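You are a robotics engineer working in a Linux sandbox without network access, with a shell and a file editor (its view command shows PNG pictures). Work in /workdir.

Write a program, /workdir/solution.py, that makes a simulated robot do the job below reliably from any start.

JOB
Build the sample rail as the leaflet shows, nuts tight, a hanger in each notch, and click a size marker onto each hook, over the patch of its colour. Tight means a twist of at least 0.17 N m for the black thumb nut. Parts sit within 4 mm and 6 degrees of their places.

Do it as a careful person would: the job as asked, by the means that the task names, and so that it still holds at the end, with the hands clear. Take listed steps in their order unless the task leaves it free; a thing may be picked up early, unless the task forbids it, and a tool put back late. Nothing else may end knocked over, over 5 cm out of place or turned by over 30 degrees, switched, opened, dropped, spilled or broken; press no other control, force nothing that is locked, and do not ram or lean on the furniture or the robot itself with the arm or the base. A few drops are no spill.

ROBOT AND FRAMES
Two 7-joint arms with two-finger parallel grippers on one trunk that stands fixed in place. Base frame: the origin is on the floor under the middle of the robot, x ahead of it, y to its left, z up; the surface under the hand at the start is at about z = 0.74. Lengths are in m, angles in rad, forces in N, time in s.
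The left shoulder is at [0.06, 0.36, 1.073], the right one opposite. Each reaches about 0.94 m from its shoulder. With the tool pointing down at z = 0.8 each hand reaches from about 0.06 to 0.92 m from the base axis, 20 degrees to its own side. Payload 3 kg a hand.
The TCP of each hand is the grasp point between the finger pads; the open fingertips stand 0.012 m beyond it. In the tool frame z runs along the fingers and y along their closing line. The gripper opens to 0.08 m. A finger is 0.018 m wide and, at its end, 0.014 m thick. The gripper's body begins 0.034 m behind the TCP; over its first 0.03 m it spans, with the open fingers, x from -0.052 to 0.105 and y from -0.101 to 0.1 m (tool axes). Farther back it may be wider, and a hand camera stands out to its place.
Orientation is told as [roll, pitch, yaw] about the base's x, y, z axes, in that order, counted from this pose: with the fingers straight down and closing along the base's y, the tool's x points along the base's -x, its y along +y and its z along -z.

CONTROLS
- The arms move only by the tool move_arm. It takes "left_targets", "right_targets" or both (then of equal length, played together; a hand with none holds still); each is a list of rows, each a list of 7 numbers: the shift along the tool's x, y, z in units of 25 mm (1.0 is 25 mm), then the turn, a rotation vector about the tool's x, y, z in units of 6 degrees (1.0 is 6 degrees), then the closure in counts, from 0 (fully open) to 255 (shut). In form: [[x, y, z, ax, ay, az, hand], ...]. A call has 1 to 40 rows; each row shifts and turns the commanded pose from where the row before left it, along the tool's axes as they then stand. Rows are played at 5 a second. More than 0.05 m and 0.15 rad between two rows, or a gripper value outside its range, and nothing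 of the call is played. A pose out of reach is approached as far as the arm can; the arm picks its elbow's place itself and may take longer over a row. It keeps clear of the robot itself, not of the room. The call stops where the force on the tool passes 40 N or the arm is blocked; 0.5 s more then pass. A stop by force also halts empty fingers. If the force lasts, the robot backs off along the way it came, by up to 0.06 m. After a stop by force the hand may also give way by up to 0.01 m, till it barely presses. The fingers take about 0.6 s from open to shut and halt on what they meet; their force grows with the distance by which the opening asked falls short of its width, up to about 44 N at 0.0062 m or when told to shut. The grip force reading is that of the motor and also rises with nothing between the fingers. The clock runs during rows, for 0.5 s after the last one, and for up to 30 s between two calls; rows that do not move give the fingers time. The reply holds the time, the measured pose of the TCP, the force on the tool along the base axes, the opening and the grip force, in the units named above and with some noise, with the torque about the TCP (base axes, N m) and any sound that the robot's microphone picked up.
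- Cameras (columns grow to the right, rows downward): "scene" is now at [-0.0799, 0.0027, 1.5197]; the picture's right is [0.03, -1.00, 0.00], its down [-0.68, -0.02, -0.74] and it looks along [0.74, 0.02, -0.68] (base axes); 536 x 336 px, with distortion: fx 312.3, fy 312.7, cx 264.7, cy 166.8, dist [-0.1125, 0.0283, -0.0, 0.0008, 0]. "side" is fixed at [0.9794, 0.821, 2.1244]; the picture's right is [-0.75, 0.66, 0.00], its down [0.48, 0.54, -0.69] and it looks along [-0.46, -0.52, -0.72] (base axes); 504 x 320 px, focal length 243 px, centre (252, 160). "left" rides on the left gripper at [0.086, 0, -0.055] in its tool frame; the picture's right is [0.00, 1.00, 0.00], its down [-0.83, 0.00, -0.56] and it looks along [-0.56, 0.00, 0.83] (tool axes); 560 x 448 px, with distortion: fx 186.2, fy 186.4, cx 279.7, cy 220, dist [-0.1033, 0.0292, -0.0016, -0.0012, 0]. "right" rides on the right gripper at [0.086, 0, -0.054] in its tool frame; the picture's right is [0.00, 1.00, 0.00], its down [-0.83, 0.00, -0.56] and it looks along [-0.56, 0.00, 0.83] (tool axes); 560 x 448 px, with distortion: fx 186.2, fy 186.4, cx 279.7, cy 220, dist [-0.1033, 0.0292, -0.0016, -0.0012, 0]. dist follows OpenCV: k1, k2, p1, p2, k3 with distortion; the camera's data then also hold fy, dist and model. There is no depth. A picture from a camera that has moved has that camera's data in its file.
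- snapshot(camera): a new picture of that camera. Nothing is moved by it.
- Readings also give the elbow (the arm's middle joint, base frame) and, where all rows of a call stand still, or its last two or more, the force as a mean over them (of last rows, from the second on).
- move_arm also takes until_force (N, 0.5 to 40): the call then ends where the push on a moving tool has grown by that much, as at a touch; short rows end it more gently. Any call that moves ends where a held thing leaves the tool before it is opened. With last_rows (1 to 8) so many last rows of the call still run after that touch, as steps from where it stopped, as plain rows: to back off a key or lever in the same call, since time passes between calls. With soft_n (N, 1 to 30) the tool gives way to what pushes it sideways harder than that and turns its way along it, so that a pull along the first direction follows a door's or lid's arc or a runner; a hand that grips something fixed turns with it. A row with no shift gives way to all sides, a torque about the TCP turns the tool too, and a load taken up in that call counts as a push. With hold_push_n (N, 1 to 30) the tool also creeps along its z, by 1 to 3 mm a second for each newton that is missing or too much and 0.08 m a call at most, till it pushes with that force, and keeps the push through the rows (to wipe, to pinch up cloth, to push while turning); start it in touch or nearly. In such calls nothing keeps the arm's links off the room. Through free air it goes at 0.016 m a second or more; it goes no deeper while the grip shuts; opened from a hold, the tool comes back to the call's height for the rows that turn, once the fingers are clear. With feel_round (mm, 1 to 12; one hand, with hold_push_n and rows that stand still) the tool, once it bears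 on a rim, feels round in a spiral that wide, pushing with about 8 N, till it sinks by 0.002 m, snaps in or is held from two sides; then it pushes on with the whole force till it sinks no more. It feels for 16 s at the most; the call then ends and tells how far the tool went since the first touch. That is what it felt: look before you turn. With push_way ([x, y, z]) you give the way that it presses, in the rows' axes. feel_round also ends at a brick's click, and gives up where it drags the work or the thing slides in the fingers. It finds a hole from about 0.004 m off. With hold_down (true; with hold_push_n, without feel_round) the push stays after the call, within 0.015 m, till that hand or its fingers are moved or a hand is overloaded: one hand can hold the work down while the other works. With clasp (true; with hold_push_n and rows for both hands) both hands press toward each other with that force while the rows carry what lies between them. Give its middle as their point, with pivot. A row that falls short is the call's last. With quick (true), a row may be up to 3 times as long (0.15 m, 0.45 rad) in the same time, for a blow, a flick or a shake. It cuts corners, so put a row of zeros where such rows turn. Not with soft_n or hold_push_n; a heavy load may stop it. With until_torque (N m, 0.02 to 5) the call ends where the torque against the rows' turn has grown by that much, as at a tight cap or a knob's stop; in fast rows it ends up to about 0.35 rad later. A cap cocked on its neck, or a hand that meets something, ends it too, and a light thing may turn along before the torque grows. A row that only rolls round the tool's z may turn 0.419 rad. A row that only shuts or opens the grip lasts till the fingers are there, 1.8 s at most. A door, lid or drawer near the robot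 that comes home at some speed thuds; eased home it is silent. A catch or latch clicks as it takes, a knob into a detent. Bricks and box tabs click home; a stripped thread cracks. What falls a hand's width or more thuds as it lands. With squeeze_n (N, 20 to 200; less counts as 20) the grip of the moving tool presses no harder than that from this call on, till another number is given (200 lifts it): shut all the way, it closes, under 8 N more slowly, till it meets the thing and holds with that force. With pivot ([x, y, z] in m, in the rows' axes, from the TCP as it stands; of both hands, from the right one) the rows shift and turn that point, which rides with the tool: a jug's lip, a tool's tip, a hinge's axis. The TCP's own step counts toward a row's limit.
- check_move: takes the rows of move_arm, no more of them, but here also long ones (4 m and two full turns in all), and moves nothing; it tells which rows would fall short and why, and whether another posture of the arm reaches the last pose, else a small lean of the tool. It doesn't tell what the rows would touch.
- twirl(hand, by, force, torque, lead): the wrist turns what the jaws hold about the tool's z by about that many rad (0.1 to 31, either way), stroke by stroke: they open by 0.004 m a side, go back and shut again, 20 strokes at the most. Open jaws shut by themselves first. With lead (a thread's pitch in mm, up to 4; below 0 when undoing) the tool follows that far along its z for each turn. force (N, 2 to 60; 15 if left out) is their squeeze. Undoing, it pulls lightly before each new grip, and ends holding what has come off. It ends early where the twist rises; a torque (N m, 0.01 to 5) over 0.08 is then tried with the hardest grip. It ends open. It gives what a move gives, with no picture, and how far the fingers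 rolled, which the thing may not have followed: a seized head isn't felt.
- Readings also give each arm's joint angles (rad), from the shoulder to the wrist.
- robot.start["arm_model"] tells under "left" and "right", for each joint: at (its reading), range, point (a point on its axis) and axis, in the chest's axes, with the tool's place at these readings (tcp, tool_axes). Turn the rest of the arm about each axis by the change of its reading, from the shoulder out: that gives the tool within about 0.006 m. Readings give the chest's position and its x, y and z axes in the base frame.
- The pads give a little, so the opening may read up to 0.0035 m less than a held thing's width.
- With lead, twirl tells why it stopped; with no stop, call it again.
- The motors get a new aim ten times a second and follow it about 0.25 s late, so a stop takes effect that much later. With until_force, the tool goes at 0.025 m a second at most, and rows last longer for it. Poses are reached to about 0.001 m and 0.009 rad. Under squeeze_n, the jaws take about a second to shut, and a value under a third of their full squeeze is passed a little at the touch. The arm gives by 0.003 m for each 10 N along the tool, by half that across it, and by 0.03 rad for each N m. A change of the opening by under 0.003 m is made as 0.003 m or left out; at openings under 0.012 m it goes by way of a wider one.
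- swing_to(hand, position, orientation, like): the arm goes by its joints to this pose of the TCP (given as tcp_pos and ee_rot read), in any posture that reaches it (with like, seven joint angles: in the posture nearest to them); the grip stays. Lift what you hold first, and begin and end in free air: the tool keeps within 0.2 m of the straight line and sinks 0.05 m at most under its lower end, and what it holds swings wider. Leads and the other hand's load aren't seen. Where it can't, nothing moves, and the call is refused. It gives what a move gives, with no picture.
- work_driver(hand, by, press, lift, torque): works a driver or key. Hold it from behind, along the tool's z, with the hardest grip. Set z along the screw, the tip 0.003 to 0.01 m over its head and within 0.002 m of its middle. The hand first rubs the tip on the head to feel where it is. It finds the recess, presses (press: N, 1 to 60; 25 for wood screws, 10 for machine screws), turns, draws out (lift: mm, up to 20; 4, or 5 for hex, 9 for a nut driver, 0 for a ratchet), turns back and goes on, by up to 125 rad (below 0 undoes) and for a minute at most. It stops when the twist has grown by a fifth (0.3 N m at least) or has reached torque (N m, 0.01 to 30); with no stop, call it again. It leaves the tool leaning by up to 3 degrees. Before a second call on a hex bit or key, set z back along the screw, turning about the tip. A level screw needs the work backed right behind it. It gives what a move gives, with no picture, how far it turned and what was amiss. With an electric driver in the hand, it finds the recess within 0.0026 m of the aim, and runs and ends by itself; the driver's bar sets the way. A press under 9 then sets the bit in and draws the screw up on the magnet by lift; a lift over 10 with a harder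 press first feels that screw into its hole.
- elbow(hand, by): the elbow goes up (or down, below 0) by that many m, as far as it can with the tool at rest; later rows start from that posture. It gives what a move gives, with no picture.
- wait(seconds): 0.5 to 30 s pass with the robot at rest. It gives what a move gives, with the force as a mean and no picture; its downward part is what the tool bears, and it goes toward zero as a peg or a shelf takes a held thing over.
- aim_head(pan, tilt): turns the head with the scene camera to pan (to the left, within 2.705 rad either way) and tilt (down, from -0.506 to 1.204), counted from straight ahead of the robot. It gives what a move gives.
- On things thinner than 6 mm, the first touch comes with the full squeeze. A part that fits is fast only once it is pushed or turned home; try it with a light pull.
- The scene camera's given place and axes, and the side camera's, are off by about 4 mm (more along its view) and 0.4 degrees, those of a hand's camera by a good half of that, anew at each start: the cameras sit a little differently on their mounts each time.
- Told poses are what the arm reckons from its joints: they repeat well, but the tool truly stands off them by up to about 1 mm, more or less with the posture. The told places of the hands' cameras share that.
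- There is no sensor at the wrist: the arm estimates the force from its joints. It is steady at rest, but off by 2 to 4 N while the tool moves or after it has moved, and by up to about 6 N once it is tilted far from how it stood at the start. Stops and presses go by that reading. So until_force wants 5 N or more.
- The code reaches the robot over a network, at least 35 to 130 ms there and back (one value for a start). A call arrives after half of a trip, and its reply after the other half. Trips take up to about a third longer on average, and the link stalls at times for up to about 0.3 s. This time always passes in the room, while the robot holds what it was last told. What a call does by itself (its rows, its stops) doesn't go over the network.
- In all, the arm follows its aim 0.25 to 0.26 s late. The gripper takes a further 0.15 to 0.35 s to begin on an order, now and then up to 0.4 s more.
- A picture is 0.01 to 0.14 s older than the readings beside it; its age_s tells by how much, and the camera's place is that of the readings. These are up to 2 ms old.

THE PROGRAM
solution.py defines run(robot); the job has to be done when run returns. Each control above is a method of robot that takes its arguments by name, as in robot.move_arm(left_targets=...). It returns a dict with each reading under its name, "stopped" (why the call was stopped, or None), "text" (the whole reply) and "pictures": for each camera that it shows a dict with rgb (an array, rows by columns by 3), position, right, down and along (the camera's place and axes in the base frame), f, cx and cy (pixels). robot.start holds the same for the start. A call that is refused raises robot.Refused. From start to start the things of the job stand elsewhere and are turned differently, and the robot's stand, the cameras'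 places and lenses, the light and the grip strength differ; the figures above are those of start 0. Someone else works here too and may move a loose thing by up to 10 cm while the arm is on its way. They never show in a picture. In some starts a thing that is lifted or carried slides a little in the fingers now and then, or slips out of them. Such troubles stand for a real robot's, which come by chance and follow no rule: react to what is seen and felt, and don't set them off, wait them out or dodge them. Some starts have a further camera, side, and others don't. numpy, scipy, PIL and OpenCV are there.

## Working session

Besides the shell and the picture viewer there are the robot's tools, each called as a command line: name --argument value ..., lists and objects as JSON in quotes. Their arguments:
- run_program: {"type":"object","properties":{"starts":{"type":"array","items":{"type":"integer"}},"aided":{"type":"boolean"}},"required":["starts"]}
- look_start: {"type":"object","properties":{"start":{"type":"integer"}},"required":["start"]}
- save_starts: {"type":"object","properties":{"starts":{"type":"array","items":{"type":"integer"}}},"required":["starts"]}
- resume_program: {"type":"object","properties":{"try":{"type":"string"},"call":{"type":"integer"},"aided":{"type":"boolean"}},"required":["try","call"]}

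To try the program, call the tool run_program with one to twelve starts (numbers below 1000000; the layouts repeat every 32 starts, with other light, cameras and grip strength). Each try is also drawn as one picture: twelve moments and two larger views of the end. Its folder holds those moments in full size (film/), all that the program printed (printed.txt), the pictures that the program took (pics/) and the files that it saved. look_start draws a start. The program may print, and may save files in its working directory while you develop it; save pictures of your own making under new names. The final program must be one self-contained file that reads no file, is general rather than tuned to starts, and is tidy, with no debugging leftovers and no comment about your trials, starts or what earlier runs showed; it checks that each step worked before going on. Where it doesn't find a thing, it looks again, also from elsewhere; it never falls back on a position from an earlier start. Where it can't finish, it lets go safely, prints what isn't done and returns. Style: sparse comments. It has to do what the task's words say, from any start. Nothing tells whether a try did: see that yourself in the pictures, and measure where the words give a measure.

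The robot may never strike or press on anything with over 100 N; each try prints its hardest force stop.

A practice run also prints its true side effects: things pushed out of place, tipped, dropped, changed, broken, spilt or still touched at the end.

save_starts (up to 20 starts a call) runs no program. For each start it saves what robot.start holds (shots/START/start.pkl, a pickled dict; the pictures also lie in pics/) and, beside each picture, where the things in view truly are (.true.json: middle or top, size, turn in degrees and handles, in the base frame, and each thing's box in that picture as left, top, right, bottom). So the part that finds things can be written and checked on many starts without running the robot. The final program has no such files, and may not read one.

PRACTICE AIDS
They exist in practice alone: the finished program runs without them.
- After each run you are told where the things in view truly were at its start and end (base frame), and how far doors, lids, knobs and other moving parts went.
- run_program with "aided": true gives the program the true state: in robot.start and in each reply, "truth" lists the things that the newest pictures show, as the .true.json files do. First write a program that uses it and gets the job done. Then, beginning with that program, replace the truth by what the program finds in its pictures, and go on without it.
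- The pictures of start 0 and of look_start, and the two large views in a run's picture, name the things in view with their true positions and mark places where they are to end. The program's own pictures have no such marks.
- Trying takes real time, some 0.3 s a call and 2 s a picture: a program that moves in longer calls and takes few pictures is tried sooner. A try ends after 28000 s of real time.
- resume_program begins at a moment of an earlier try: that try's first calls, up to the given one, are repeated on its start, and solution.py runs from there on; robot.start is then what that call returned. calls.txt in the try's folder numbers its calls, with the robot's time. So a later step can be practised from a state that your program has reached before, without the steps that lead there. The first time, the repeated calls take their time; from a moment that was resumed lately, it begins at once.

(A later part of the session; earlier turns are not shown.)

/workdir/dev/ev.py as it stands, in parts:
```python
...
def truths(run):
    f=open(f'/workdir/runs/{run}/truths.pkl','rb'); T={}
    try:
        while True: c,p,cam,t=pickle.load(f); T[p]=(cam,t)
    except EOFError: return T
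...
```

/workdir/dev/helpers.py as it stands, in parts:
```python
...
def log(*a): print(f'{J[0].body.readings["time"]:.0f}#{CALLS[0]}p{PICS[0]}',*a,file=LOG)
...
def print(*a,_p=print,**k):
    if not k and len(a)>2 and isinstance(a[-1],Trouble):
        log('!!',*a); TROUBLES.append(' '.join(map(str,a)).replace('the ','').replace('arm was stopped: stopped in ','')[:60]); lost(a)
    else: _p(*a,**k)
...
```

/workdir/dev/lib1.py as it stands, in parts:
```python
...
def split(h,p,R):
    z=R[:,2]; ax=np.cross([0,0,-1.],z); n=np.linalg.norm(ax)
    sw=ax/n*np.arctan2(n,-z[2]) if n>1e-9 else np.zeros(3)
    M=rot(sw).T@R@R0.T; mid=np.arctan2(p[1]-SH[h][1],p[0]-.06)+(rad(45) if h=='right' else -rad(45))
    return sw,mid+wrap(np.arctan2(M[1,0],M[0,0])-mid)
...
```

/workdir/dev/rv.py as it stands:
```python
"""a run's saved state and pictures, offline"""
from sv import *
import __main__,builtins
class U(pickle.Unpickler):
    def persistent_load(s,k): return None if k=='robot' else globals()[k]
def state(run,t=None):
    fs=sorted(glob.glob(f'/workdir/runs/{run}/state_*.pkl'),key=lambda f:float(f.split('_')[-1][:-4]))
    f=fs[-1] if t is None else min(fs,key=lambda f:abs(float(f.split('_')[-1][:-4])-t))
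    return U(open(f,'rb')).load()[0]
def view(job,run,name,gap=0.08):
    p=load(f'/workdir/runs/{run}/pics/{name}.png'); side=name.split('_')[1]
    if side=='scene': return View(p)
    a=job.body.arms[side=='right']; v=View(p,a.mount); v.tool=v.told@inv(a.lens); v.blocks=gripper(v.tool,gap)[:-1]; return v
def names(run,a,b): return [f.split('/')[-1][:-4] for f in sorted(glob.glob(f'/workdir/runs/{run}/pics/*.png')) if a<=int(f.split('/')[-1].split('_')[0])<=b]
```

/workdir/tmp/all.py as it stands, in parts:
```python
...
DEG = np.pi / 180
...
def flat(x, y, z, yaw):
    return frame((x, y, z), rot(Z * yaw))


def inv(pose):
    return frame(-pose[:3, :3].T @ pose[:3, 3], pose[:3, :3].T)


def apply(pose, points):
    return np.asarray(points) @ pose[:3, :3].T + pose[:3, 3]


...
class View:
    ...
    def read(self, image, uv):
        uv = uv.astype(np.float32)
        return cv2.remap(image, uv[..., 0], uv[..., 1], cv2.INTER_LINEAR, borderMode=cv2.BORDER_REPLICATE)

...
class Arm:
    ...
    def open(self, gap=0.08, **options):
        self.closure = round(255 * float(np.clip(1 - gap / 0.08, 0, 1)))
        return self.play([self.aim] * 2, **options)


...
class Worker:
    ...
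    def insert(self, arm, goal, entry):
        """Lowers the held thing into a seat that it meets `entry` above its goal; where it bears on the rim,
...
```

```bash
cd /workdir && sed -n '/== nut 1/,/== hanger/p' runs/020_start162/log.txt | cut -c1-210 | grep -v "judge\|survey\|swing\|twirl" | head -48; echo; sed -n '/== nut 2/,/== hanger/p' runs/020_start187/log.txt | cut -c1-210 | grep -v "judge\|survey\|swing" | head -30
```

```text
272#131p36 == nut 1 cpu62 [0.2, 0.6]
284#136p37   elbow {'hand': 'left', 'by': 0.016792629971545292} None
285#138p38   refit 2 s0.50  post [715, 166, 843] err[0.3, -1.1, 1.3] y-87.5 t0.7 /y3 t0
285#139p39   refine 1 s0.22  nut [714, 166, 932] err[-189.9, 419.1, 178.0] y0.0 t0.0 /y178 t0
292#143p41   refine 2 s0.19  nut [714, 166, 932] err[-189.9, 419.1, 178.0] y0.0 t0.0 /y178 t0
304#149p43   refit 2 s0.68  nut [903, -253, 754] err[-1.3, -0.1, 0.0] y0.0 t0.0 /y178 t0
307#150p43 !! nut 1 - there is no clear way for the right arm
347#165p48 == nut 1 cpu80 [0.0, 0.2]
353#169p50   refit 2 s0.51  post [715, 166, 844] err[0.1, -1.3, 1.7] y-87.3 t0.8 /y3 t0
363#174p52   refit 2 s0.68  nut [903, -253, 754] err[-1.4, -0.1, 0.0] y0.0 t0.0 /y178 t0
371#177p52   elbow {'hand': 'right', 'by': 0.02011956208053456} None
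372#179p53   refine 3 s0.49  nut [902, -253, 754] err[50.4, -8.1, 0.0] y0.0 t0.0 /y180 t0
372#179p53 !! nut 1 - the nut is not where it should be
408#194p58 == nut 1 cpu95 [0.2, 0.3]
416#198p59   elbow {'hand': 'left', 'by': 0.018102864313390477} None
417#200p60   refit 2 s0.49  post [715, 166, 844] err[0.1, -1.0, 1.6] y-87.7 t0.9 /y3 t0
428#205p62   refit 2 s0.65  nut [806, -385, 754] err[-1.0, 0.2, 0.0] y-0.0 t0.0 /y-18 t0
428#205p62   refit 2 s0.69 c0.1 yellow [800, -338, 756] err[-0.2, 0.5, 0.0] y89.8 t90.0 /y-90 t90
428#205p62   refit 2 s0.75 c1.4 purple [768, -409, 750] err[-0.3, 0.5, 0.0] y-162.3 t0.0 /y-162 t0
437#208p62   elbow {'hand': 'right', 'by': 0.016932071889137257} None
438#210p63   refine 3 s0.65  nut [806, -385, 754] err[-1.2, -0.0, 0.0] y-0.0 t0.0 /y-18 t0
442#213p63   grasp gap22.7 30.0 r[805, -385, 764] lean[11, -11] spin45
444#214p63   picked [-0.7  0.7  0. ] [0. 0. 0.] tilt-15 -> r[714, 166, 945] lean[15, -4] spin75 cpu1.8
444#214p63   carry top971 cpu0.2
448#216p64   hold [0.63 0.58] gap22.7 d[0.0, 0.0, 0.0][0.0, 0.0, 0.0] nut [712, 165, 962] err[-1.2, -1.7, 0.5] y30.1 t0.1 /y9 t0 | before [-1.2, -1.7, 0.5]
455#221p64   insert [0. 0.] [ 0.8 -0.2 -0.1] [0.6 0.  3.8] [0.12 0.14 0.27]
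458#224p65   refine 1 s0.61  nut [715, 168, 934] err[-0.5, 0.6, -0.8] y0.0 t4.7 /y9 t0
460#225p65 == tight nut 1 cpu99 [0.1, 0.4]
471#230p67   refit 2 s0.62  nut [714, 166, 936] err[-0.9, -0.7, 0.5] y0.1 t3.6 /y9 t0
629#241p68   refine 1 s0.63  nut [713, 165, 928] err[-2.1, -2.4, -0.7] y-0.0 t1.6 /y-5 t0
630#242p68 == nut 2 cpu100 [0.6, 0.1]
644#248p70   refit 2 s0.52  post [729, -129, 842] err[-0.7, -0.1, -0.3] y-88.4 t0.2 /y3 t0
651#252p72   refit 2 s0.70  nut [852, -246, 754] err[-0.5, -0.6, 0.0] y0.0 t0.0 /y180 t0
658#255p73   refine 3 s0.68  nut [852, -246, 754] err[-0.3, -0.9, 0.0] y0.0 t0.0 /y180 t0
663#258p73   grasp gap24.1 29.9 r[851, -246, 764] lean[15, 0] spin90
664#259p73   picked [-1.  0.  0.] [0. 0. 0.] tilt-15 -> r[729, -129, 945] lean[13, -8] spin60 cpu0.9
664#259p73   carry top971 cpu0.2
668#261p74   hold [0.53 0.47] gap24.1 d[0.0, 0.0, 0.0][0.0, 0.0, 0.0] nut [728, -128, 960] err[-0.6, -0.3, -0.5] y-29.8 t0.3 /y150 t0 | before [-0.6, -0.3, -0.5]
673#265p74   insert [0. 0.] [ 0.2  0.2 -0.6] [ 0.5 -1.8  5.9] [0.14 0.14 0.31]
676#268p75   refine 1 s0.64  nut [729, -129, 935] err[-0.4, -0.3, -0.3] y-0.0 t1.8 /y150 t0
678#269p75 == tight nut 2 cpu103 [0.3, 0.5]
684#274p77   refit 2 s0.64  nut [729, -129, 934] err[0.0, 0.3, -1.0] y0.0 t2.6 /y150 t0
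855#284p78   refine 1 s0.60  nut [729, -129, 929] err[-1.4, -0.1, -0.2] y-0.0 t2.0 /y137 t0
856#285p78 == hanger 5 cpu104 [0.3, 0.1]

554#239p51 == nut 2 cpu41 [-0.0, 0.2]
563#244p53   refit 2 s0.55  post [623, 165, 842] err[-0.8, -0.9, -0.0] y104.0 t0.0 /y15 t0
575#250p55   refit 2 s0.72  nut [837, -243, 754] err[-0.3, -0.4, 0.0] y-0.0 t0.0 /y37 t0
582#253p56   refine 3 s0.71  nut [837, -244, 754] err[-0.4, -0.5, 0.0] y-0.0 t0.0 /y37 t0
587#256p56   grasp gap23.8 44.4 r[836, -243, 764] lean[15, 0] spin90
588#257p56   picked [-1.  0.  0.] [0. 0. 0.] tilt-15 -> r[623, 166, 945] lean[15, 0] spin90 cpu1.1
588#257p56   carry top971 cpu0.2
592#259p57   hold [0.59 0.54] gap23.8 d[0.0, 0.0, 0.0][0.0, 0.0, 0.0] nut [622, 165, 961] err[-0.7, -0.5, 0.2] y0.3 t0.1 /y37 t0 | before [-0.7, -0.5, 0.2]
598#264p57   insert [0. 0.] [ 0.3  0.3 -0.2] [0.5 1.3 7.3] [-0.2   0.13 -0.08]
601#267p58   refine 1 s0.64  nut [623, 166, 935] err[0.2, -0.4, 0.1] y-0.0 t2.6 /y37 t0
602#268p58 == tight nut 2 cpu44 [0.2, 0.5]
612#273p60   refit 2 s0.64  nut [623, 165, 935] err[-0.5, -1.1, -0.4] y0.0 t1.3 /y37 t0
688#279p60   twirl 19.548 7 None [] [0.6226 0.1653 0.9419]
752#280p60   twirl 15.708 6 None [] [0.6221 0.1661 0.9394]
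791#281p60   twirl 2.496 4 the twist at the wrist rose to the torque asked for ['stopped: the twist at the wrist rose to the torque asked for'] [0.6267 0.1667 0.9402]
792#283p61   refine 1 s0.69  nut [627, 166, 928] err[-1.4, -0.8, -0.7] y0.0 t1.4 /y33 t0
802#287p63   refine 2 s0.63  nut [627, 166, 928] err[-0.7, -1.0, -0.6] y0.0 t2.6 /y33 t0
802#287p63 !! tight nut 2 - the nut is not where it should be
869#315p74 == nut 2 cpu76 [-0.1, 0.2]
876#319p76   refit 2 s0.52  post [627, 166, 842] err[-1.0, -0.5, -0.1] y104.7 t0.3 /y13 t0
876#320p77   refine 1 s0.63  nut [627, 166, 929] err[-1.1, -0.6, 0.3] y-0.0 t2.2 /y33 t0
877#321p77 == tight nut 2 cpu76 [0.4, 0.2]
884#325p79   refit 2 s0.57  nut [627, 166, 928] err[-0.5, -1.0, -0.7] y0.1 t2.5 /y33 t0
906#332p79   twirl 0.367 2 the twist at the wrist rose to the torque asked for ['stopped: the twist at the wrist rose to the torque asked for'] [0.6269 0.1665 0.9391]
907#334p80   refine 1 s0.61  nut [627, 166, 929] err[-0.9, -0.8, -0.2] y0.0 t2.6 /y26 t0
908#335p80 == hanger 0 cpu77 [0.4, 0.2]
```

```bash
cd /workdir && for r in runs/019_start13[456] runs/020_start1{62,65,77,80,82,85,87,90}; do echo "$r $(grep 'judge \(post\|nut\|rail\)' $r/log.txt | sed 's/.*judge//' | tr -s ' ' | tr '\n' '|')"; done; grep -h "twirl\|== \|rail \[" runs/020_start177/log.txt | cut -c1-170 | sed -n '4,40p'
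```

```text
runs/019_start134  post [-1. -1.4 -0. ] 0 0| nut [-1. -1.4 -0. ] 0 0| post [ 0. 0.4 -0. ] 0 0| nut [ 1. 0.4 -0. ] 0 0| rail [ 0. 0. -0.] 1 0|
runs/019_start135  post [-0.1 0.2 0. ] 1 0| nut [-0.1 0.2 0. ] 0 0| post [ 1. -1.2 0. ] 1 0| nut [ 1. -1.2 0. ] 0 0| rail [ 1. -0. 0.] 0 0|
runs/019_start136  post [ 0.8 -0.3 -0. ] 0 0| nut [ 0.8 -0.3 -0. ] 0 0| post [ 0.2 0.2 -0. ] 0 0| nut [ 0.2 0.2 -0. ] 0 0| rail [ 0.9 -1.1 -0. ] 0 0|
runs/020_start162  post [-0.2 0.8 0. ] 0 0| nut [-0.2 0.8 0. ] 0 0| post [0.2 0.2 0. ] 1 0| nut [0.2 0.2 0. ] 0 0| rail [0. 0. 0.] 0 0|
runs/020_start165  post [ 1. -1. -0.] 0 0| nut [ 1. -1. -0.] 0 0| post [-0. 0.9 -0. ] 1 0| nut [-0. 0.9 -0. ] 0 0| rail [ 2. -0.3 -0. ] 1 0|
runs/020_start177  post [-0.3 -1.3 0. ] 1 1| nut [-0.2 -2.3 0. ] 0 1| post [-0.6 -0.7 0. ] 0 1| nut [-1.5 -1.8 0. ] 0 1| rail [ 0.2 -3. 0. ] 0 1|
runs/020_start180  post [-0.4 -0.7 0. ] 0 0| nut [-0.4 -0.7 0. ] 0 0| post [-0.5 -0.5 0. ] 2 0| nut [-0.5 -0.5 0. ] 0 0| rail [ 1.1 -0.9 0. ] 0 0|
runs/020_start182  post [ 0. -0.9 -0. ] 0 0| nut [ 0. -0.9 -0. ] 0 0| post [ 0.1 1.9 -0. ] 1 0| nut [ 0.1 1.9 -0. ] 0 0| rail [ 1.1 0.8 -0. ] 1 0|
runs/020_start185  post [-0.3 -1.3 0. ] 0 1| nut [-0.2 -2.3 0. ] 0 1| post [ 1.4 -0.6 0. ] 0 1| nut [ 1.5 -1.6 0. ] 0 1| rail [ 0.2 -3. 0. ] 0 1|
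runs/020_start187  post [ 0.5 -0.3 -0. ] 0 1| nut [ 1. -2.5 -0. ] 0 1| post [-0.1 -1.8 -0. ] 1 1| nut [-0.5 -3.8 -0. ] 0 1| rail [ 0. -4.1 -0. ] 0 1|
runs/020_start190  post [-0. 1.4 -0. ] 0 0| nut [-0. 1.4 -0. ] 0 0| post [ 0. -0.4 -0. ] 1 0| nut [ 0. -0.4 -0. ] 0 0| rail [ 1. 0. -0.] 0 0|
448#234p45 == rail cpu77 [-0.2, 0.8]
477#249p51   refit 2 s0.63  rail [755, -302, 765] err[0.2, -0.4, 0.0] y-0.2 t0.0 /y0 t0
481#252p52   refine 3 s0.67  rail [755, -302, 765] err[0.3, -0.5, 0.0] y-0.3 t0.0 /y0 t0
493#258p53   hold [0.77 0.74] gap8.7 d[0.0, 0.0, 0.0][0.0, 0.0, 0.0] rail [645, -67, 964] err[0.3, -0.2, 0.3] y85.9 t0.3 /y86 t0 | before [0.3, -0.2, 0.3]
501#265p54   refine 1 s0.76  rail [646, -67, 918] err[1.6, 1.4, 0.2] y86.2 t0.0 /y86 t0
503#266p54 == nut 1 cpu80 [-0.0, 0.1]
540#290p61 == tight nut 1 cpu83 [-0.0, 0.1]
618#302p63   twirl 17.453 7 None [] [ 0.6348 -0.2148  0.9403]
682#303p63   twirl 15.708 6 None [] [ 0.6353 -0.2142  0.9396]
716#304p63   twirl 4.782 4 the twist at the wrist rose to the torque asked for ['stopped: the twist at the wrist rose to the torque asked for'] [ 0.6349 -0.2151  0.9395]
719#307p64 == nut 2 cpu84 [-0.0, 0.2]
767#336p71 == tight nut 2 cpu87 [0.2, 0.4]
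852#350p73   twirl 19.548 7 None [] [0.6542 0.0818 0.9403]
914#351p73   twirl 13.614 7 None [] [0.6547 0.0812 0.9392]
956#352p73   twirl 3.508 5 the twist at the wrist rose to the torque asked for ['stopped: the twist at the wrist rose to the torque asked for'] [0.6566 0.082  0.9384]
959#355p74 == hanger 0 cpu88 [0.6, -0.0]
970#361p76   refit 2 s0.44  rail [648, -67, 918] err[1.0, -0.3, 0.1] y86.0 t0.0 /y86 t0
1042#389p87 == hanger 0 cpu121 [0.1, 0.0]
1049#393p89   refit 2 s0.48  rail [648, -67, 918] err[0.9, -0.5, 0.1] y86.0 t0.0 /y86 t0
1120#421p100 == hanger 0 cpu155 [-0.0, 0.0]
1126#425p102   refit 2 s0.46  rail [648, -67, 918] err[1.1, -0.5, 0.0] y86.0 t0.0 /y86 t0
1154#436p104   refine 3 s0.48  rail [648, -67, 917] err[1.0, -0.3, -0.8] y86.1 t0.0 /y86 t0
1165#445p105 == hanger 1 cpu157 [0.0, -0.2]
1176#452p107   refit 2 s0.43  rail [647, -67, 918] err[0.3, -0.2, 0.4] y86.0 t0.0 /y86 t0
1203#464p109   refine 3 s0.47  rail [647, -67, 918] err[0.1, -0.2, 0.4] y86.3 t0.0 /y86 t0
1214#473p110 == hanger 2 cpu159 [-0.6, -0.0]
1228#480p112   refit 2 s0.41  rail [647, -68, 918] err[0.3, -0.5, 0.4] y86.0 t0.0 /y86 t0
1253#491p114   refine 3 s0.45  rail [647, -67, 918] err[0.1, -0.3, -0.1] y86.3 t0.0 /y86 t0
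1262#497p115 == hanger 3 cpu161 [-0.7, -0.2]
1275#504p117   refit 2 s0.39  rail [648, -67, 918] err[0.7, -0.4, 0.3] y86.0 t0.0 /y86 t0
1303#516p119   refine 3 s0.44  rail [648, -67, 918] err[0.7, -0.3, -0.3] y86.2 t0.0 /y86 t0
1314#525p120 == hanger 4 cpu163 [-0.7, -0.0]
1326#532p122   refit 2 s0.36  rail [648, -67, 918] err[0.9, -0.1, 0.2] y86.0 t0.0 /y86 t0
1352#543p124   refine 3 s0.41  rail [648, -67, 918] err[0.6, 0.1, 0.1] y86.2 t0.0 /y86 t0
1363#552p125 == hanger 5 cpu165 [-0.5, -0.2]
1376#559p127   refit 2 s0.33  rail [648, -67, 918] err[0.7, -0.4, -0.3] y86.1 t0.0 /y86 t0
1404#571p129   refine 3 s0.37  rail [647, -67, 918] err[0.4, -0.3, -0.4] y86.3 t0.0 /y86 t0
```

```bash
cd /workdir && cat > tmp/t1.py <<'E'
import re,glob,numpy as np
for d in sorted(glob.glob('/workdir/runs/019*')+glob.glob('/workdir/runs/020*')):
    L=open(d+'/log.txt').read(); out=[]
    for blk in re.split(r'== ',L):
        if blk.startswith('tight nut'):
            m=re.search(r'refit \d s\S+ +nut \[(.*?)\] err\[(.*?)\]',blk); t=re.findall(r'twirl.*\[ ?([-\d.]+) +([-\d.]+) +([-\d.]+) *\]',blk)
            if m and t:
                p=np.array(eval(m[1]))[:2]; e=np.array(eval(m[2]))[:2]; out.append(f"e{e.tolist()} "+' '.join(str(np.round(np.array(q[:2],float)*1e3-p,1).tolist()) for q in t))
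    j=re.search(r'judge rail (\[.*?\])',L)
    if out: print(d[-3:],' | '.join(out),'  J',j and j[1])
E
python tmp/t1.py
```

```text
101 e[-0.4, 0.8] [-1.8, -0.3] [-1.8, -1.5] [-1.2, -1.7] | e[-0.5, 0.7] [-0.5, 0.2] [-2.2, -1.7] [-0.4, -1.1]   J [-2.   0.4  0. ]
131 e[0.4, 0.2] [-0.3, 1.0] [-2.2, 0.4] [-1.1, 0.4] | e[0.6, 0.5] [0.9, 0.2] [1.0, 0.0] [-1.2, -2.0] [-0.7, -2.0] [-0.9, -0.3]   J [-0.  0. -0.]
132 e[-0.3, 0.3] [-0.2, -0.1] [-0.1, 0.6] [-0.2, 1.0] [-0.8, 0.1] | e[-1.2, 0.3] [0.0, 0.9] [-0.3, -1.3] [-0.4, -2.0] [0.2, -0.7]   J [1. 0. 0.]
134 e[0.4, -0.8] [0.0, 0.0] [-3.4, 0.6] [-3.0, -0.5] [-0.5, -0.5] | e[-0.7, -0.2] [-0.2, -1.2] [2.1, -1.9] [0.2, -1.0] [1.0, -0.5]   J [ 0.  0. -0.]
135 e[0.4, -0.1] [0.6, 0.3] [0.4, -0.7] [0.2, 0.0] [-0.8, -0.6] | e[-1.2, 0.2] [-0.5, 1.5] [-2.1, 1.2] [-1.8, 0.1]   J [ 1. -0.  0.]
136 e[0.4, -0.5] [0.2, 0.5] [-0.5, 0.8] [-0.5, -0.1] [0.0, 0.4] | e[0.3, -0.4] [-1.1, -0.1] [-3.0, -2.1] [-1.7, -2.1] [-1.8, -1.1]   J [ 0.9 -1.1 -0. ]
137 e[-0.4, 0.7] [-1.3, -1.7] [-1.0, -1.3] [-0.5, -2.0] [-1.4, -1.3] | e[-0.0, 0.3] [-0.9, 0.0] [1.4, 2.4] [2.6, 2.2] [2.0, 2.9] [0.1, 0.5]   J [ 1.1 -2.   0. ]
138 e[-0.4, 0.3] [-1.1, 0.8] [-0.9, 1.1] [-1.6, -0.1]   J [-0.8  1.1  0. ]
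140 e[-0.2, -0.1] [-0.4, 0.1] [-4.9, 0.9] [-2.1, 0.0] [-0.6, 0.2] | e[-0.2, 0.5] [-0.6, -1.5] [0.0, -1.4] [0.7, -0.1]   J [-2.   0.4  0. ]
162 e[-0.9, -0.7] [-1.2, -1.0] [-2.3, -1.0] [-2.9, -0.8] | e[0.0, 0.3] [-0.7, -1.2] [-0.9, -0.3] [0.0, -0.3]   J [0. 0. 0.]
164 e[-0.4, 0.7] [0.7, -2.2] [-0.3, -2.3] [-0.4, -1.9] | e[0.4, -0.4] [-1.7, 0.5] [-2.1, -0.2] [-1.9, -0.8]   J [0.2 1.  0. ]
165 e[0.5, -0.7] [0.2, -1.5] [1.2, -0.7] [0.4, -0.2] | e[0.0, 0.7] [-0.5, -0.3] [-0.7, -0.1] [-0.7, -0.3]   J [ 2.  -0.3 -0. ]
170 e[0.0, 0.6] [-1.1, -0.4] [-2.4, -0.3] [-2.3, -0.1] | e[-0.7, 0.1] [0.9, 0.5] [0.8, 1.2] [1.0, 1.6]   J [ 1.  -0.1 -0. ]
177 e[1.0, -0.1] [-1.2, 0.2] [-0.7, 0.8] [-1.1, -0.1] | e[-1.0, 0.9] [0.2, 0.8] [0.7, 0.2] [2.6, 1.0]   J [ 0.2 -3.   0. ]
180 e[0.0, 0.0] [0.4, -0.2] [0.4, -0.2] [0.2, -0.4] | e[-0.6, 0.6] [-0.9, -1.6] [3.1, -1.7] [1.7, -0.4]   J [ 1.1 -0.9  0. ]
182 e[-0.1, 0.3] [0.1, -0.5] [0.3, -0.3] [-0.2, -0.6] | e[0.1, -0.2] [0.0, -1.6] [0.1, -1.7] [0.3, -1.4]   J [ 1.1  0.8 -0. ]
185 e[0.2, 0.9] [-0.2, -0.9] [-0.2, -1.0] [0.4, -0.7] | e[0.2, 0.9] [-1.0, -0.4] [-0.5, -0.7] [1.3, -0.3] [0.3, 0.7]   J [ 0.2 -3.   0. ]
187 e[-0.2, -0.1] [-2.6, 0.3] [-3.8, -0.5] [-3.7, -2.6] | e[-0.5, -1.1] [-0.4, 0.3] [-0.9, 1.1] [3.7, 1.7] | e[-0.5, -1.0] [-0.1, 0.5]   J [ 0.  -4.1 -0. ]
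190 e[-0.3, -0.0] [-0.6, 0.7] [-2.1, 0.0] [-1.9, 1.1] | e[-0.4, -0.0] [-1.4, -1.1] [-2.4, -0.2] [-3.4, -1.5]   J [ 1.  0. -0.]
```

```bash
cd /workdir && cat > tmp/t1.py <<'E'
import sys; sys.path.insert(0,'/workdir/dev')
from ev import *
for d in sorted(glob.glob('/workdir/runs/020*')+glob.glob('/workdir/runs/019*')):
    run=d.split('/')[-1]; T=truths(run); steps={int(m[1]):m[2] for m in re.finditer(r'p(\d+) == (.*?) cpu',open(d+'/log.txt').read())}; last=None; out=[]; cur=''
    for p in sorted(T):
        cur=steps.get(p-1,cur)
        r=[q for q in T[p][1] if 'notched' in q['name']]; f=[q for q in T[p][1] if 'foot' in q['name']]
        if r and f and abs(r[0]['centre'][2]-.918)<.002:
            e=apply(inv(flat(*f[0]['centre'],f[0]['yaw']*DEG)),r[0]['centre'])*1e3
            if last is None or abs(e[1]-last)>1.3: out.append(f'{cur}:{e[1]:.0f}'); last=e[1]
    if out: print(run[-3:],*out)
E
python tmp/t1.py
```

```text
101 rail:-1 tight nut 2:1 marker purple:-1
131 rail:-2 tight nut 2:1
132 rail:0
134 rail:1 tight nut 1:-1 tight nut 2:1 marker red:-1
135 rail:-0 tight nut 1:-2 tight nut 2:-0
136 rail:-1 tight nut 2:1 tight nut 2:-1 hanger 3:1 marker yellow:-1 marker orange:-3 marker orange:-1
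137 rail:-1
138 rail:1
140 rail:-1
162 rail:0
164 rail:-0
165 rail:1 tight nut 1:-1
170 rail:0
177 rail:1 tight nut 1:-1 marker 4:-3
180 rail:-0 tight nut 1:-2 hanger 0:0
182 rail:1 tight nut 1:-1 tight nut 2:1
185 rail:1 nut 2:-1 marker 3:-3
187 rail:1 tight nut 1:-1 marker 3:-3
190 rail:0
```

```bash
cd /workdir && sed -n '1,/== post/p' runs/020_start165/log.txt | grep "plan\|grasp\|!!" | cut -c1-150 | awk 'NR<16 || NR>44' ; echo; sed -n '1,/== post/p' runs/020_start170/log.txt | grep -v "swing" | sed 's/hang\[[^]]*\] //g; s/; the commanded.*//' | cut -c1-170
```

```text
44#16p5  plan 6.8 [(1, 138, 0), (1, 0, -56), (1, -54, 0), (1, -144, 0), (1, 0, 35), (1, 156, 0), (1, 0, -25), (1, 24, 0), (1, 0, -32), (1, -30, 0), (1
56#22p6   grasp gap27.0 39.3 r[655, 41, 768] lean[0, 0] spin13
66#28p7  plan 6.9 [(1, 12, 0), (1, 0, -56), (1, -42, 0), (1, -132, 0), (1, 0, 38), (1, 132, 0), (1, 0, -63), (1, -24, 0), (1, 0, 28), (1, 48, 0), (1, 
76#34p8   grasp gap27.0 39.3 r[527, 11, 768] lean[0, 0] spin13
83#40p9  plan 6.8 [(1, 0, -56), (1, -138, 0), (1, -60, 0), (1, 0, 35), (1, 156, 0), (1, 0, -56), (1, -18, 0), (1, 0, 25), (1, 54, 0), (1, 0, -25), (1,
100#47p10   grasp gap27.0 39.5 l[518, 6, 768] lean[0, 0] spin14
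112#53p11  plan 7.7 [(1, -96, 0), (1, -96, 0), (1, 0, 35), (1, 144, 0), (1, 0, -49), (1, -24, 0), (1, 0, 14), (1, 78, 0), (1, 0, -18), (1, -42, 0), (1
124#61p12   grasp gap27.0 38.8 l[594, 296, 768] lean[0, 0] spin-43
134#67p13  plan 6.0 [(1, -114, 0), (1, 0, 35), (1, 150, 0), (1, 0, -35), (1, 60, 0), (1, 0, -18), (1, -60, 0), (1, 0, 21), (1, 30, 0), (1, 0, -32), (-
144#73p14   grasp gap27.0 39.2 l[655, 240, 768] lean[0, 0] spin-43
154#79p15  plan 6.6 [(1, 0, 35), (1, 144, 0), (1, 0, -49), (1, -30, 0), (1, 0, 18), (1, 66, 0), (1, 0, -25), (1, -48, 0), (1, 0, -18), (1, -30, 0), (-
164#85p16   grasp gap27.0 39.0 l[730, 171, 768] lean[0, 0] spin-42
174#91p17  plan 8.1 [(1, 144, 0), (1, 0, -52), (1, -36, 0), (1, 0, 25), (1, 54, 0), (1, 0, -32), (1, -24, 0), (1, 0, 32), (1, 12, 0), (1, 0, -35), (-1
183#97p18   grasp gap27.0 38.5 l[650, -4, 768] lean[0, 0] spin-5
193#103p19  plan 6.8 [(1, 0, -56), (1, -42, 0), (1, 0, 21), (1, 78, 0), (1, 0, -21), (1, -48, 0), (1, 0, 28), (1, 24, 0), (1, 0, -35), (-1, 0, -10), (
505#285p49  plan 6.9 [(-1, 0, -14), (1, -18, 0), (1, 0, 4)]
519#292p50   grasp gap27.0 39.0 r[788, -8, 771] lean[5, -15] spin19
528#298p51  plan 6.3 [(1, 0, -14), (-1, -24, 0), (1, 0, 18)]
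544#305p52   grasp gap27.0 39.2 l[683, 271, 768] lean[0, 0] spin95
554#311p53  plan 6.5 [(1, -24, 0), (1, 0, 18)]
565#317p54   grasp gap27.0 38.8 l[761, 271, 768] lean[0, 0] spin81
575#323p55 !! foot - the foot does not come into place
614#338p60  plan 7.2 [(1, 0, 18)]
625#344p61   grasp gap27.0 38.9 l[759, 252, 768] lean[0, 0] spin81
636#350p62  plan 7.0 []

24#16p5 survey 0.55 foot[690, -66, 760] leaf[1038, -115, 870] boar[756, -383, 748] rack[714, 278, 744] post[715, -352, 766] post[714, -400, 767] rail[756, -304, 767] yell
42#17p5 == foot cpu18 [0.1, 0.4]
42#17p5  plan 2.3 [(-1, 0, -10), (1, 0, -66), (1, -102, 0), (1, 0, 42), (1, 156, 0), (1, 0, -70), (1, -156, 0), (1, 0, 46), (1, 144, 0), (1, 0, -63), (1, -54, 0), (1, 0, 
52#21p6   refine 1 s0.81  foot [689, -64, 760] err[-0.4, -1.0, 0.5] y-103.3 t0.0 /y-104 t0
57#24p6   grasp gap27.1 26.0 l[722, 79, 768] lean[0, 0] spin77
69#31p7   refine 1 s0.83  foot [716, -72, 760] err[-1.8, -0.3, 0.5] y-114.1 t0.0 /y-114 t0
69#31p7  plan 1.4 [(1, 0, -63), (1, -108, 0), (1, 0, 38), (1, 150, 0), (1, 0, -66), (1, -144, 0), (1, 0, 46), (1, 132, 0), (1, 0, -63), (1, -84, 0), (1, 0, -14), (-1, 0, 
82#35p8   refine 1 s0.65  foot [720, -70, 760] err[1.8, 2.4, 0.5] y-114.5 t0.0 /y-114 t0
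87#38p8   grasp gap27.1 25.9 r[658, -204, 767] lean[0, 0] spin66
100#44p9   refine 1 s0.66  foot [616, 75, 760] err[0.6, -1.1, 2.5] y-179.0 t0.0 /y-179 t1
100#44p9  plan 1.4 [(1, -108, 0), (1, 0, 38), (1, 156, 0), (1, 0, -60), (1, -150, 0), (1, 0, 42), (1, 144, 0), (1, 0, -63), (1, -90, 0), (1, 0, -14), (-1, 0, -35), (-1, 5
112#48p10   refine 1 s0.51  foot [613, 76, 760] err[-1.9, -0.4, 2.5] y-178.1 t0.0 /y-179 t1
117#51p10   grasp gap27.1 26.6 l[465, 72, 768] lean[0, 0] spin2
127#57p10   elbow {'hand': 'left', 'by': 0.026700056440869924} None
128#59p11   refine 1 s0.50  foot [723, 80, 760] err[17.9, 1.7, 0.5] y-177.8 t0.0 /y-178 t0
128#59p11  plan 2.4 [(1, 0, 38), (1, 156, 0), (1, 0, -66), (1, -150, 0), (1, 0, 46), (1, 138, 0), (1, 0, -63), (1, -66, 0), (1, 0, -18), (-1, 0, -35)]
140#63p12   refine 1 s0.35  foot [727, 78, 760] err[22.2, 0.4, 0.5] y-178.4 t0.0 /y-178 t0
146#67p12 !! foot - the foot is not between the pads
171#81p17 survey 0.55 foot[705, 76, 760] leaf[1038, -115, 870] boar[756, -383, 748] rack[714, 278, 744] post[714, -352, 767] post[715, -400, 767] rail[756, -303, 767] yel
189#82p17 == foot cpu53 [-0.1, 0.2]
189#82p17  plan 2.6 [(1, 0, 38), (1, 132, 0), (1, 0, -60), (1, -132, 0), (1, 0, 46), (1, 138, 0), (1, 0, -66), (1, -90, 0), (1, 0, -18), (-1, 0, -38)]
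198#85p18   refine 1 s0.72  foot [703, 80, 760] err[-1.8, 1.8, 0.5] y-177.8 t0.0 /y-178 t0
203#88p18   grasp gap27.1 25.4 l[556, 75, 768] lean[0, 0] spin-88
213#94p19   refine 1 s0.80  foot [742, -24, 760] err[-2.0, 0.0, 0.5] y-138.5 t0.0 /y-139 t0
213#94p19  plan 1.6 [(1, 132, 0), (1, 0, -63), (1, -144, 0), (1, 0, 46), (1, 138, 0), (1, 0, -66), (1, -84, 0), (1, 0, -14), (-1, 0, -32), (-1, 30, 0)]
219#97p20   refine 1 s0.73  foot [742, -24, 760] err[-2.4, 0.3, 0.5] y-138.4 t0.0 /y-139 t0
224#100p20   grasp gap27.1 26.5 l[632, -122, 768] lean[0, 0] spin-49
234#106p21   refine 1 s0.80  foot [645, -107, 760] err[-2.4, 0.9, 0.5] y-137.8 t0.0 /y-138 t0
234#106p21  plan 1.5 [(1, 0, -63), (1, -150, 0), (1, 0, 46), (1, 144, 0), (1, 0, -66), (1, -90, 0), (1, 0, -14), (-1, 0, -35), (-1, 30, 0)]
247#111p22   refine 1 s0.67  foot [649, -106, 760] err[2.2, 2.2, 0.5] y-138.0 t0.0 /y-138 t0
252#114p22   grasp gap27.1 25.8 r[539, -205, 768] lean[0, 0] spin42
265#120p23   refine 1 s0.68  foot [616, 69, 760] err[3.0, -1.3, 1.5] y157.2 t0.0 /y157 t1
265#120p23  plan 1.4 [(1, -132, 0), (1, 0, 49), (1, 138, 0), (1, 0, -66), (1, -96, 0), (1, 0, -18), (-1, 0, -35), (-1, 30, 0)]
275#124p24   refine 1 s0.52  foot [611, 70, 760] err[-1.5, 0.0, 1.5] y157.7 t0.0 /y157 t1
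280#127p24   grasp gap27.1 25.7 l[475, 127, 768] lean[0, 0] spin-23
290#133p25   refine 1 s0.50  foot [732, 20, 760] err[15.8, -7.4, 0.5] y157.6 t0.0 /y157 t0
290#133p25  plan 1.6 [(1, 0, 49), (1, 126, 0), (1, 0, -63), (1, -90, 0), (1, 0, -18), (-1, 0, -35), (-1, 30, 0)]
298#136p25   elbow {'hand': 'left', 'by': 0.022196903101298515} None
299#138p26   refine 1 s0.42  foot [734, 25, 760] err[18.1, -2.0, 0.5] y157.8 t0.0 /y157 t0
302#140p26    ["stopped in row 4 (left hand): the force on the tool changed by as much as was asked
302#140p26 !! foot - something is in the way to the foot
325#154p31 survey 0.55 foot[716, 26, 760] leaf[1038, -115, 870] boar[756, -383, 748] rack[714, 278, 744] post[715, -352, 766] post[715, -400, 767] rail[756, -303, 767] ye
342#155p31 == foot cpu86 [-0.1, 0.1]
342#155p31  plan 2.1 [(1, 0, 49), (1, 108, 0), (1, 0, -66), (1, -96, 0), (1, 0, -10), (-1, 0, -35), (-1, 36, 0)]
352#158p31   elbow {'hand': 'right', 'by': 0.01641563725810391} None
354#160p32   refine 1 s0.60  foot [717, 28, 760] err[0.9, 1.2, 0.5] y157.5 t0.0 /y157 t0
359#163p32   grasp gap27.1 26.4 r[580, 85, 768] lean[0, 0] spin67
371#169p33   refine 1 s0.83  foot [723, -113, 760] err[1.2, -0.8, 0.5] y-152.6 t0.0 /y-152 t0
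371#169p33  plan 1.8 [(1, 114, 0), (1, 0, -63), (1, -150, 0), (1, 0, 42), (1, 114, 0), (1, 0, -77), (-1, 0, -25)]
376#172p34   refine 1 s0.70  foot [724, -111, 760] err[2.4, 0.6, 0.5] y-152.4 t0.0 /y-152 t0
381#175p34   grasp gap27.1 26.2 r[593, -179, 768] lean[0, 0] spin28
390#181p35   refine 1 s0.67  foot [633, -160, 760] err[0.8, -0.4, 1.5] y-152.7 t0.0 /y-153 t1
390#181p35  plan 2.2 [(1, 0, -63), (1, -150, 0), (1, 0, 42), (1, 126, 0), (1, 0, -74), (-1, 0, -25)]
402#185p36   refine 1 s0.50  foot [630, -161, 760] err[-1.8, -0.5, 1.5] y-151.8 t0.0 /y-153 t1
407#188p36   grasp gap27.1 25.6 l[499, -230, 767] lean[0, 0] spin28
419#194p37   refine 1 s0.74  foot [638, 17, 760] err[-2.0, 0.6, 0.5] y144.5 t0.0 /y144 t0
419#194p37  plan 2.3 [(1, -144, 0), (1, 0, 42), (1, 84, 0), (1, 0, -70), (-1, 0, -32)]
423#197p38   refine 1 s0.59  foot [640, 16, 760] err[0.1, -0.4, 0.5] y144.6 t0.0 /y144 t0
428#200p38   grasp gap27.1 26.4 l[520, 102, 768] lean[0, 0] spin-36
431#201p38    ['stopped in row 13 (left hand): the held thing left the tool
438#206p39 !! foot - the foot did not follow
461#220p44 survey 0.55 foot[729, -47, 760] leaf[1038, -115, 870] boar[756, -383, 748] rack[714, 278, 744] post[714, -352, 767] post[714, -400, 767] rail[756, -303, 767] y
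478#221p44 == foot cpu113 [0.2, -0.1]
478#221p44  plan 2.1 [(1, -60, 0), (1, 0, 38), (1, 144, 0), (1, 0, -74), (-1, 0, -25)]
485#224p45   refine 1 s0.60  foot [729, -45, 760] err[0.2, -0.2, 0.5] y145.2 t0.0 /y145 t0
490#227p45   grasp gap27.1 26.5 l[608, 39, 769] lean[0, 0] spin-35
499#233p46   refine 1 s0.60  foot [768, -73, 760] err[-1.9, 0.3, 0.5] y145.2 t0.0 /y145 t0
499#233p46  plan 2.3 [(1, 0, 38), (1, 84, 0), (1, 0, -66), (-1, 0, -35)]
504#236p47   refine 1 s0.62  foot [767, -71, 760] err[-3.0, 2.2, 0.5] y145.4 t0.0 /y145 t0
509#239p47   grasp gap27.1 25.9 l[645, 14, 768] lean[0, 0] spin-35
520#245p48   refine 1 s0.71  foot [739, -177, 760] err[-2.4, 1.1, 0.5] y-175.0 t0.0 /y-175 t0
520#245p48  plan 1.4 [(1, 66, 0), (1, 0, -63), (-1, 0, -35), (-1, 24, 0)]
531#249p49   refine 1 s0.70  foot [743, -178, 760] err[2.5, 0.1, 0.5] y-175.3 t0.0 /y-175 t0
536#252p49   grasp gap27.1 25.6 r[596, -189, 769] lean[0, 0] spin5
544#258p50   refine 1 s0.80  foot [691, -183, 760] err[0.7, -0.5, 0.5] y-175.3 t0.0 /y-175 t0
544#258p50  plan 1.5 [(1, 18, 0), (1, 0, -63), (-1, 0, -35), (-1, 24, 0)]
549#261p51   refine 1 s0.67  foot [692, -182, 760] err[2.4, -0.2, 0.5] y-175.2 t0.0 /y-175 t0
553#264p51   grasp gap27.1 26.0 r[545, -194, 768] lean[0, 0] spin5
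561#270p52   refine 1 s0.68  foot [676, -185, 760] err[1.0, -0.6, 1.5] y-175.2 t0.0 /y-175 t1
561#270p52  plan 1.5 [(1, 0, -60), (-1, 0, -35), (-1, 42, 0)]
571#274p52   elbow {'hand': 'left', 'by': 0.017489162865466756} None
572#276p53   refine 1 s0.55  foot [673, -185, 760] err[-1.7, -0.5, 1.5] y-174.5 t0.0 /y-175 t1
577#279p53   grasp gap27.1 26.1 l[525, -198, 768] lean[0, 0] spin5
589#285p54   refine 1 s0.63  foot [739, -30, 760] err[-2.0, 1.0, 0.5] y124.8 t0.0 /y125 t0
589#285p54  plan 1.7 [(-1, 0, -32), (-1, 42, 0)]
599#290p55   refine 1 s0.79  foot [742, -31, 760] err[1.4, -0.0, 0.5] y124.8 t0.0 /y125 t0
604#293p55   grasp gap27.1 26.2 r[826, -152, 768] lean[0, 0] spin35
614#299p56   refine 1 s0.80  foot [656, -62, 760] err[0.7, -0.1, 0.5] y92.7 t0.0 /y93 t0
614#299p56  plan 1.7 [(-1, 42, 0)]
618#302p57   refine 1 s0.77  foot [656, -62, 760] err[0.8, 0.2, 0.5] y92.9 t0.0 /y93 t0
623#305p57   grasp gap27.1 26.0 r[663, -209, 769] lean[0, 0] spin3
631#311p58   refine 1 s0.80  foot [655, -22, 760] err[0.9, 0.5, 0.5] y92.5 t0.0 /y93 t0
631#311p58  plan 1.8 []
633#312p58 == post 1 cpu124 [0.1, 0.1]
```

```bash
cd /workdir && f(){ sed -n "/$2/,/$3/p" runs/020_start$1/log.txt | grep -v "swing\|judge" | sed 's/hang\[[^]]*\] //g; s/; the commanded.*//' | cut -c1-190 | head -$4; echo; }; f 165 '== marker 5' 'SKIP' 32; f 177 '== hanger 0' '== hanger 1' 9; grep -h survey runs/020_start177/log.txt | sed 's/hang\[[^]]*\] //g; s/.*rack/rack/' | cut -c1-250;  f 177 '== marker 1' '== marker 2' 40
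```

```text
2058#1016p204 == marker 5 cpu190 [-0.2, 0.1]
2066#1020p206   refit 2 s0.59 c0.8 green [764.9, -284.7, 758.0] y170.1 t0.0
2075#1024p208   refit 2 s0.65  hanger [669, 203, 872] err[0.6, -0.5, -0.2] y-170.1 t0.2 /y-170 t0
2082#1027p209   refine 3 s0.61 c0.8 green [764.9, -284.8, 758.0] y170.5 t0.0
2086#1030p209   grasp gap15.5 39.2 r[766, -285, 766] lean[-2, -10] spin-9
2088#1031p209   picked [-0. -1. -0.] [0. 0. 0.] tilt-10 -> r[669, 202, 947] lean[2, -10] spin10 cpu0.6
2088#1031p209   carry top1000 cpu0.2
2093#1033p210   hold [0.75 0.63] gap15.5 d[-0.8, -0.0, -0.7][-0.0, 0.9, -0.0] green [668.4, 202.6, 975.2] y-170.1 t0.8 | before green [667.8, 202.5, 974.4]
2093#1033p210   refine 3 s0.68  hanger [669, 202, 872] err[0.6, -0.5, -0.1] y-170.0 t0.2 /y-170 t0
2099#1038p210    ["stopped in row 9 (right hand): the force on the tool changed by as much as was asked
2099#1038p210   insert [0. 0.] [0.5 0.2 2.7] [1.  0.7 0.9] [0.04 0.26 0.  ]
2107#1045p210   press 19 [-0.4  0.6  2.9] [ 0.7 -0.1  1.4] 
2111#1049p211   refine 1 s0.63 c0.8 green [670.5, 203.6, 940.2] y-170.4 t1.8
2121#1056p211    ['heard: snap'] [[-0.3, -2.8, 17.6]]
2122#1057p211   press 31 [0.5 1.6 2.9] [-0.2 -0.8  0.4] heard: snap
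2123#1058p211    ['right hand out of reach, approached as far as the arm can: row 1 (row 1: the arm is stretched; short by 0.008 m and 0.0 rad)'] [[-1.1, 0.0, -0.3]]
2123#1058p211 !! marker 5 - the right arm was stopped: out of reach
2152#1074p216 survey 0.598 foot[687, 104, 760] leaf[1098, 67, 870] boar[803, -216, 748] rack[797, 426, 744]
2161#1075p216 == marker 5 cpu202 [-0.3, -0.3]
2161#1075p216 !! marker 5 - no green is to be seen
2182#1090p221 survey 0.598 foot[687, 104, 760] leaf[1098, 67, 870] boar[803, -216, 748] rack[797, 426, 744]
2192#1091p221 == marker 5 cpu210 [0.4, -0.2]
2192#1091p221 !! marker 5 - no green is to be seen
2192#1091p221 !! SKIP marker 5

959#355p74 == hanger 0 cpu88 [0.6, -0.0]
970#361p76   refit 2 s0.44  rail [648, -67, 918] err[1.0, -0.3, 0.1] y86.0 t0.0 /y86 t0
970#361p76   handover hanger [816.3, 160.3, 863.0] [0.1, 0.0, 9.8]
970#361p76 !! hanger 0 - no grip on the hanger will do
992#375p81 survey 0.547 foot[645, -67, 760] leaf[1048, -78, 870] boar[754, -381, 748] rack[798, 248, 744] yell[780, -453, 759] oran[590, -386, 756] purp[691, -437, 757] blue[825, -442, 756] 
1021#388p87 survey 0.547 foot[645, -67, 760] leaf[1048, -78, 870] boar[754, -381, 748] rack[798, 248, 744] yell[779, -453, 763] oran[592, -386, 757] purp[691, -437, 758] blue[825, -442, 756]
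1042#389p87 == hanger 0 cpu121 [0.1, 0.0]
1049#393p89   refit 2 s0.48  rail [648, -67, 918] err[0.9, -0.5, 0.1] y86.0 t0.0 /y86 t0
1049#393p89   handover hanger [810.1, 195.3, 863.4] [0.3, 0.0, 9.8]

rack[798, 248, 744] post[713, -351, 765] post[713, -399, 765] rail[755, -303, 766] yell[781, -454, 760] oran[591, -387, 755] purp[690, -436, 762] blue[826, -443, 755] gree[707, -497, 752] nut[869, -477, 756] nut[855, -360, 754]
rack[798, 248, 744] post[713, -351, 765] post[713, -399, 765] rail[755, -303, 766] yell[781, -454, 761] oran[591, -386, 759] purp[691, -438, 758] blue[826, -443, 755] gree[708, -496, 754] nut[857, -360, 752] nut[869, -477, 754]
rack[798, 248, 744] yell[780, -453, 759] oran[590, -386, 756] purp[691, -437, 757] blue[825, -442, 756] gree[707, -496, 752]
rack[798, 248, 744] yell[779, -453, 763] oran[592, -386, 757] purp[691, -437, 758] blue[825, -442, 756] gree[708, -495, 755]
rack[798, 248, 744] yell[781, -454, 759] oran[591, -387, 756] purp[691, -438, 757] blue[824, -442, 757] gree[708, -497, 751]
rack[798, 248, 744] yell[781, -454, 762] oran[592, -386, 758] purp[691, -437, 759] blue[825, -442, 756] gree[708, -495, 755]
rack[798, 248, 744] oran[693, -352, 788] purp[691, -438, 757] blue[826, -443, 755] gree[708, -497, 752]
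rack[798, 248, 744] oran[702, -350, 759] purp[691, -437, 761] blue[825, -442, 757] gree[708, -495, 755]
rack[798, 248, 744] purp[691, -437, 758] blue[825, -442, 756] gree[708, -497, 751]
rack[798, 248, 744] purp[691, -437, 759] blue[825, -442, 757] gree[708, -495, 755]
rack[798, 248, 744] purp[691, -438, 759] blue[826, -443, 755] gree[708, -497, 751]
rack[798, 248, 744] purp[691, -437, 759] blue[825, -442, 757] gree[708, -496, 755]
rack[798, 248, 744]
rack[798, 248, 744]
1474#619p137 == marker 1 cpu170 [-0.5, 0.1]
1482#625p139   refit 2 s0.51 c0.1 orange [592, -387, 756] err[1.5, -0.6, 0.0] y68.2 t90.0 /y-112 t90
1485#628p140   refit 3 s0.53 c0.6 orange [592, -387, 756] err[1.3, -0.6, 0.0] y68.5 t90.0 /y-112 t90
1492#632p141   refine 4 s0.54 c0.6 orange [592, -387, 756] err[1.3, -0.6, 0.0] y68.5 t90.0 /y-112 t90
1496#635p141   grasp gap27.6 31.6 r[590, -386, 768] lean[-7, -18] spin-21
1498#636p141   picked [1. 0. 0.] [0. 0. 2.] tilt-20 -> r[707, -355, 768] lean[36, 28] spin-51 cpu0.8
1498#637p141   carry top823 cpu0.1
1503#639p142   hold [0.7  0.64] gap27.6 d[0.0, 0.0, 0.0][0.0, 0.0, 0.0] orange [700, -347, 791] err[0.5, -0.2, -1.1] y38.8 t24.8 /y-142 t25 | before [0.5, -0.2, -1.1]
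1522#653p144   refit 2 s0.34 c0.9 orange [702, -353, 762] err[-0.8, -1.9, 4.3] y-144.4 t59.3 /y-142 t0
1532#659p146   refit 2 s0.60  hanger [642, -127, 871] err[1.4, -0.2, -0.6] y175.9 t0.3 /y176 t0
1535#661p146 !! marker 1 - there is no clear way for the right arm
1563#679p151 survey 0.547 foot[645, -67, 760] leaf[1048, -78, 870] boar[754, -381, 748] rack[798, 248, 744] oran[693, -352, 788] purp[691, -438, 757] blue[826, -443, 755] gree[708, -497, 752
1595#695p157 survey 0.547 foot[645, -67, 760] leaf[1048, -78, 870] boar[754, -381, 748] rack[798, 248, 744] oran[702, -350, 759] purp[691, -437, 761] blue[825, -442, 757] gree[708, -495, 755
1614#696p157 == marker 1 cpu207 [-0.5, 0.3]
1622#702p159   refit 2 s0.59 c0.8 orange [704, -351, 758] err[0.7, -0.4, 0.4] y38.9 t2.4 /y-142 t0
1632#708p161   refit 2 s0.60  hanger [642, -127, 872] err[1.4, -0.3, -0.2] y175.8 t0.2 /y176 t0
1638#712p162   refine 3 s0.61 c0.8 orange [704, -352, 758] err[0.9, -0.6, 0.0] y38.6 t0.0 /y-142 t0
1642#715p162   grasp gap27.6 32.0 r[704, -352, 766] lean[16, 13] spin-51
1644#716p162   picked [1. 0. 0.] [0. 0. 0.] tilt20 -> r[642, -127, 947] lean[-20, 1] spin86 cpu0.4
1644#717p162   carry top1001 cpu0.3
1652#719p163   hold [0.71 0.56] gap27.6 d[-1.5, 0.0, 0.7][-0.0, 3.4, 0.0] orange [642, -126, 973] err[1.3, 1.3, -1.3] y175.7 t3.3 /y-5 t0 | before [1.2, 0.1, -0.1]
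1652#719p163   refine 3 s0.57  hanger [642, -127, 872] err[1.2, -0.2, 0.3] y175.9 t0.3 /y176 t0
1659#724p163    ["stopped in row 9 (right hand): the force on the tool changed by as much as was asked
1659#724p163   insert [0. 0.] [1.3 1.  0.7] [0.1 0.2 2.8] [-0.15  0.27  0.09]
1664#730p163   press 19 [-0.2  0.2  0.8] [0.4 0.3 4.1] 
1669#734p164   refine 1 s0.66 c0.8 orange [642, -126, 940] err[1.5, 1.2, -1.3] y175.9 t0.8 /y-4 t0
1682#742p164    ['heard: snap'] [[-0.5, 0.2, 22.7]]
1683#743p164   press 31 [1.2 1.5 1.1] [0.6 0.  2.8] heard: snap
1687#746p164 == marker 2 cpu210 [-0.5, 0.3]
```

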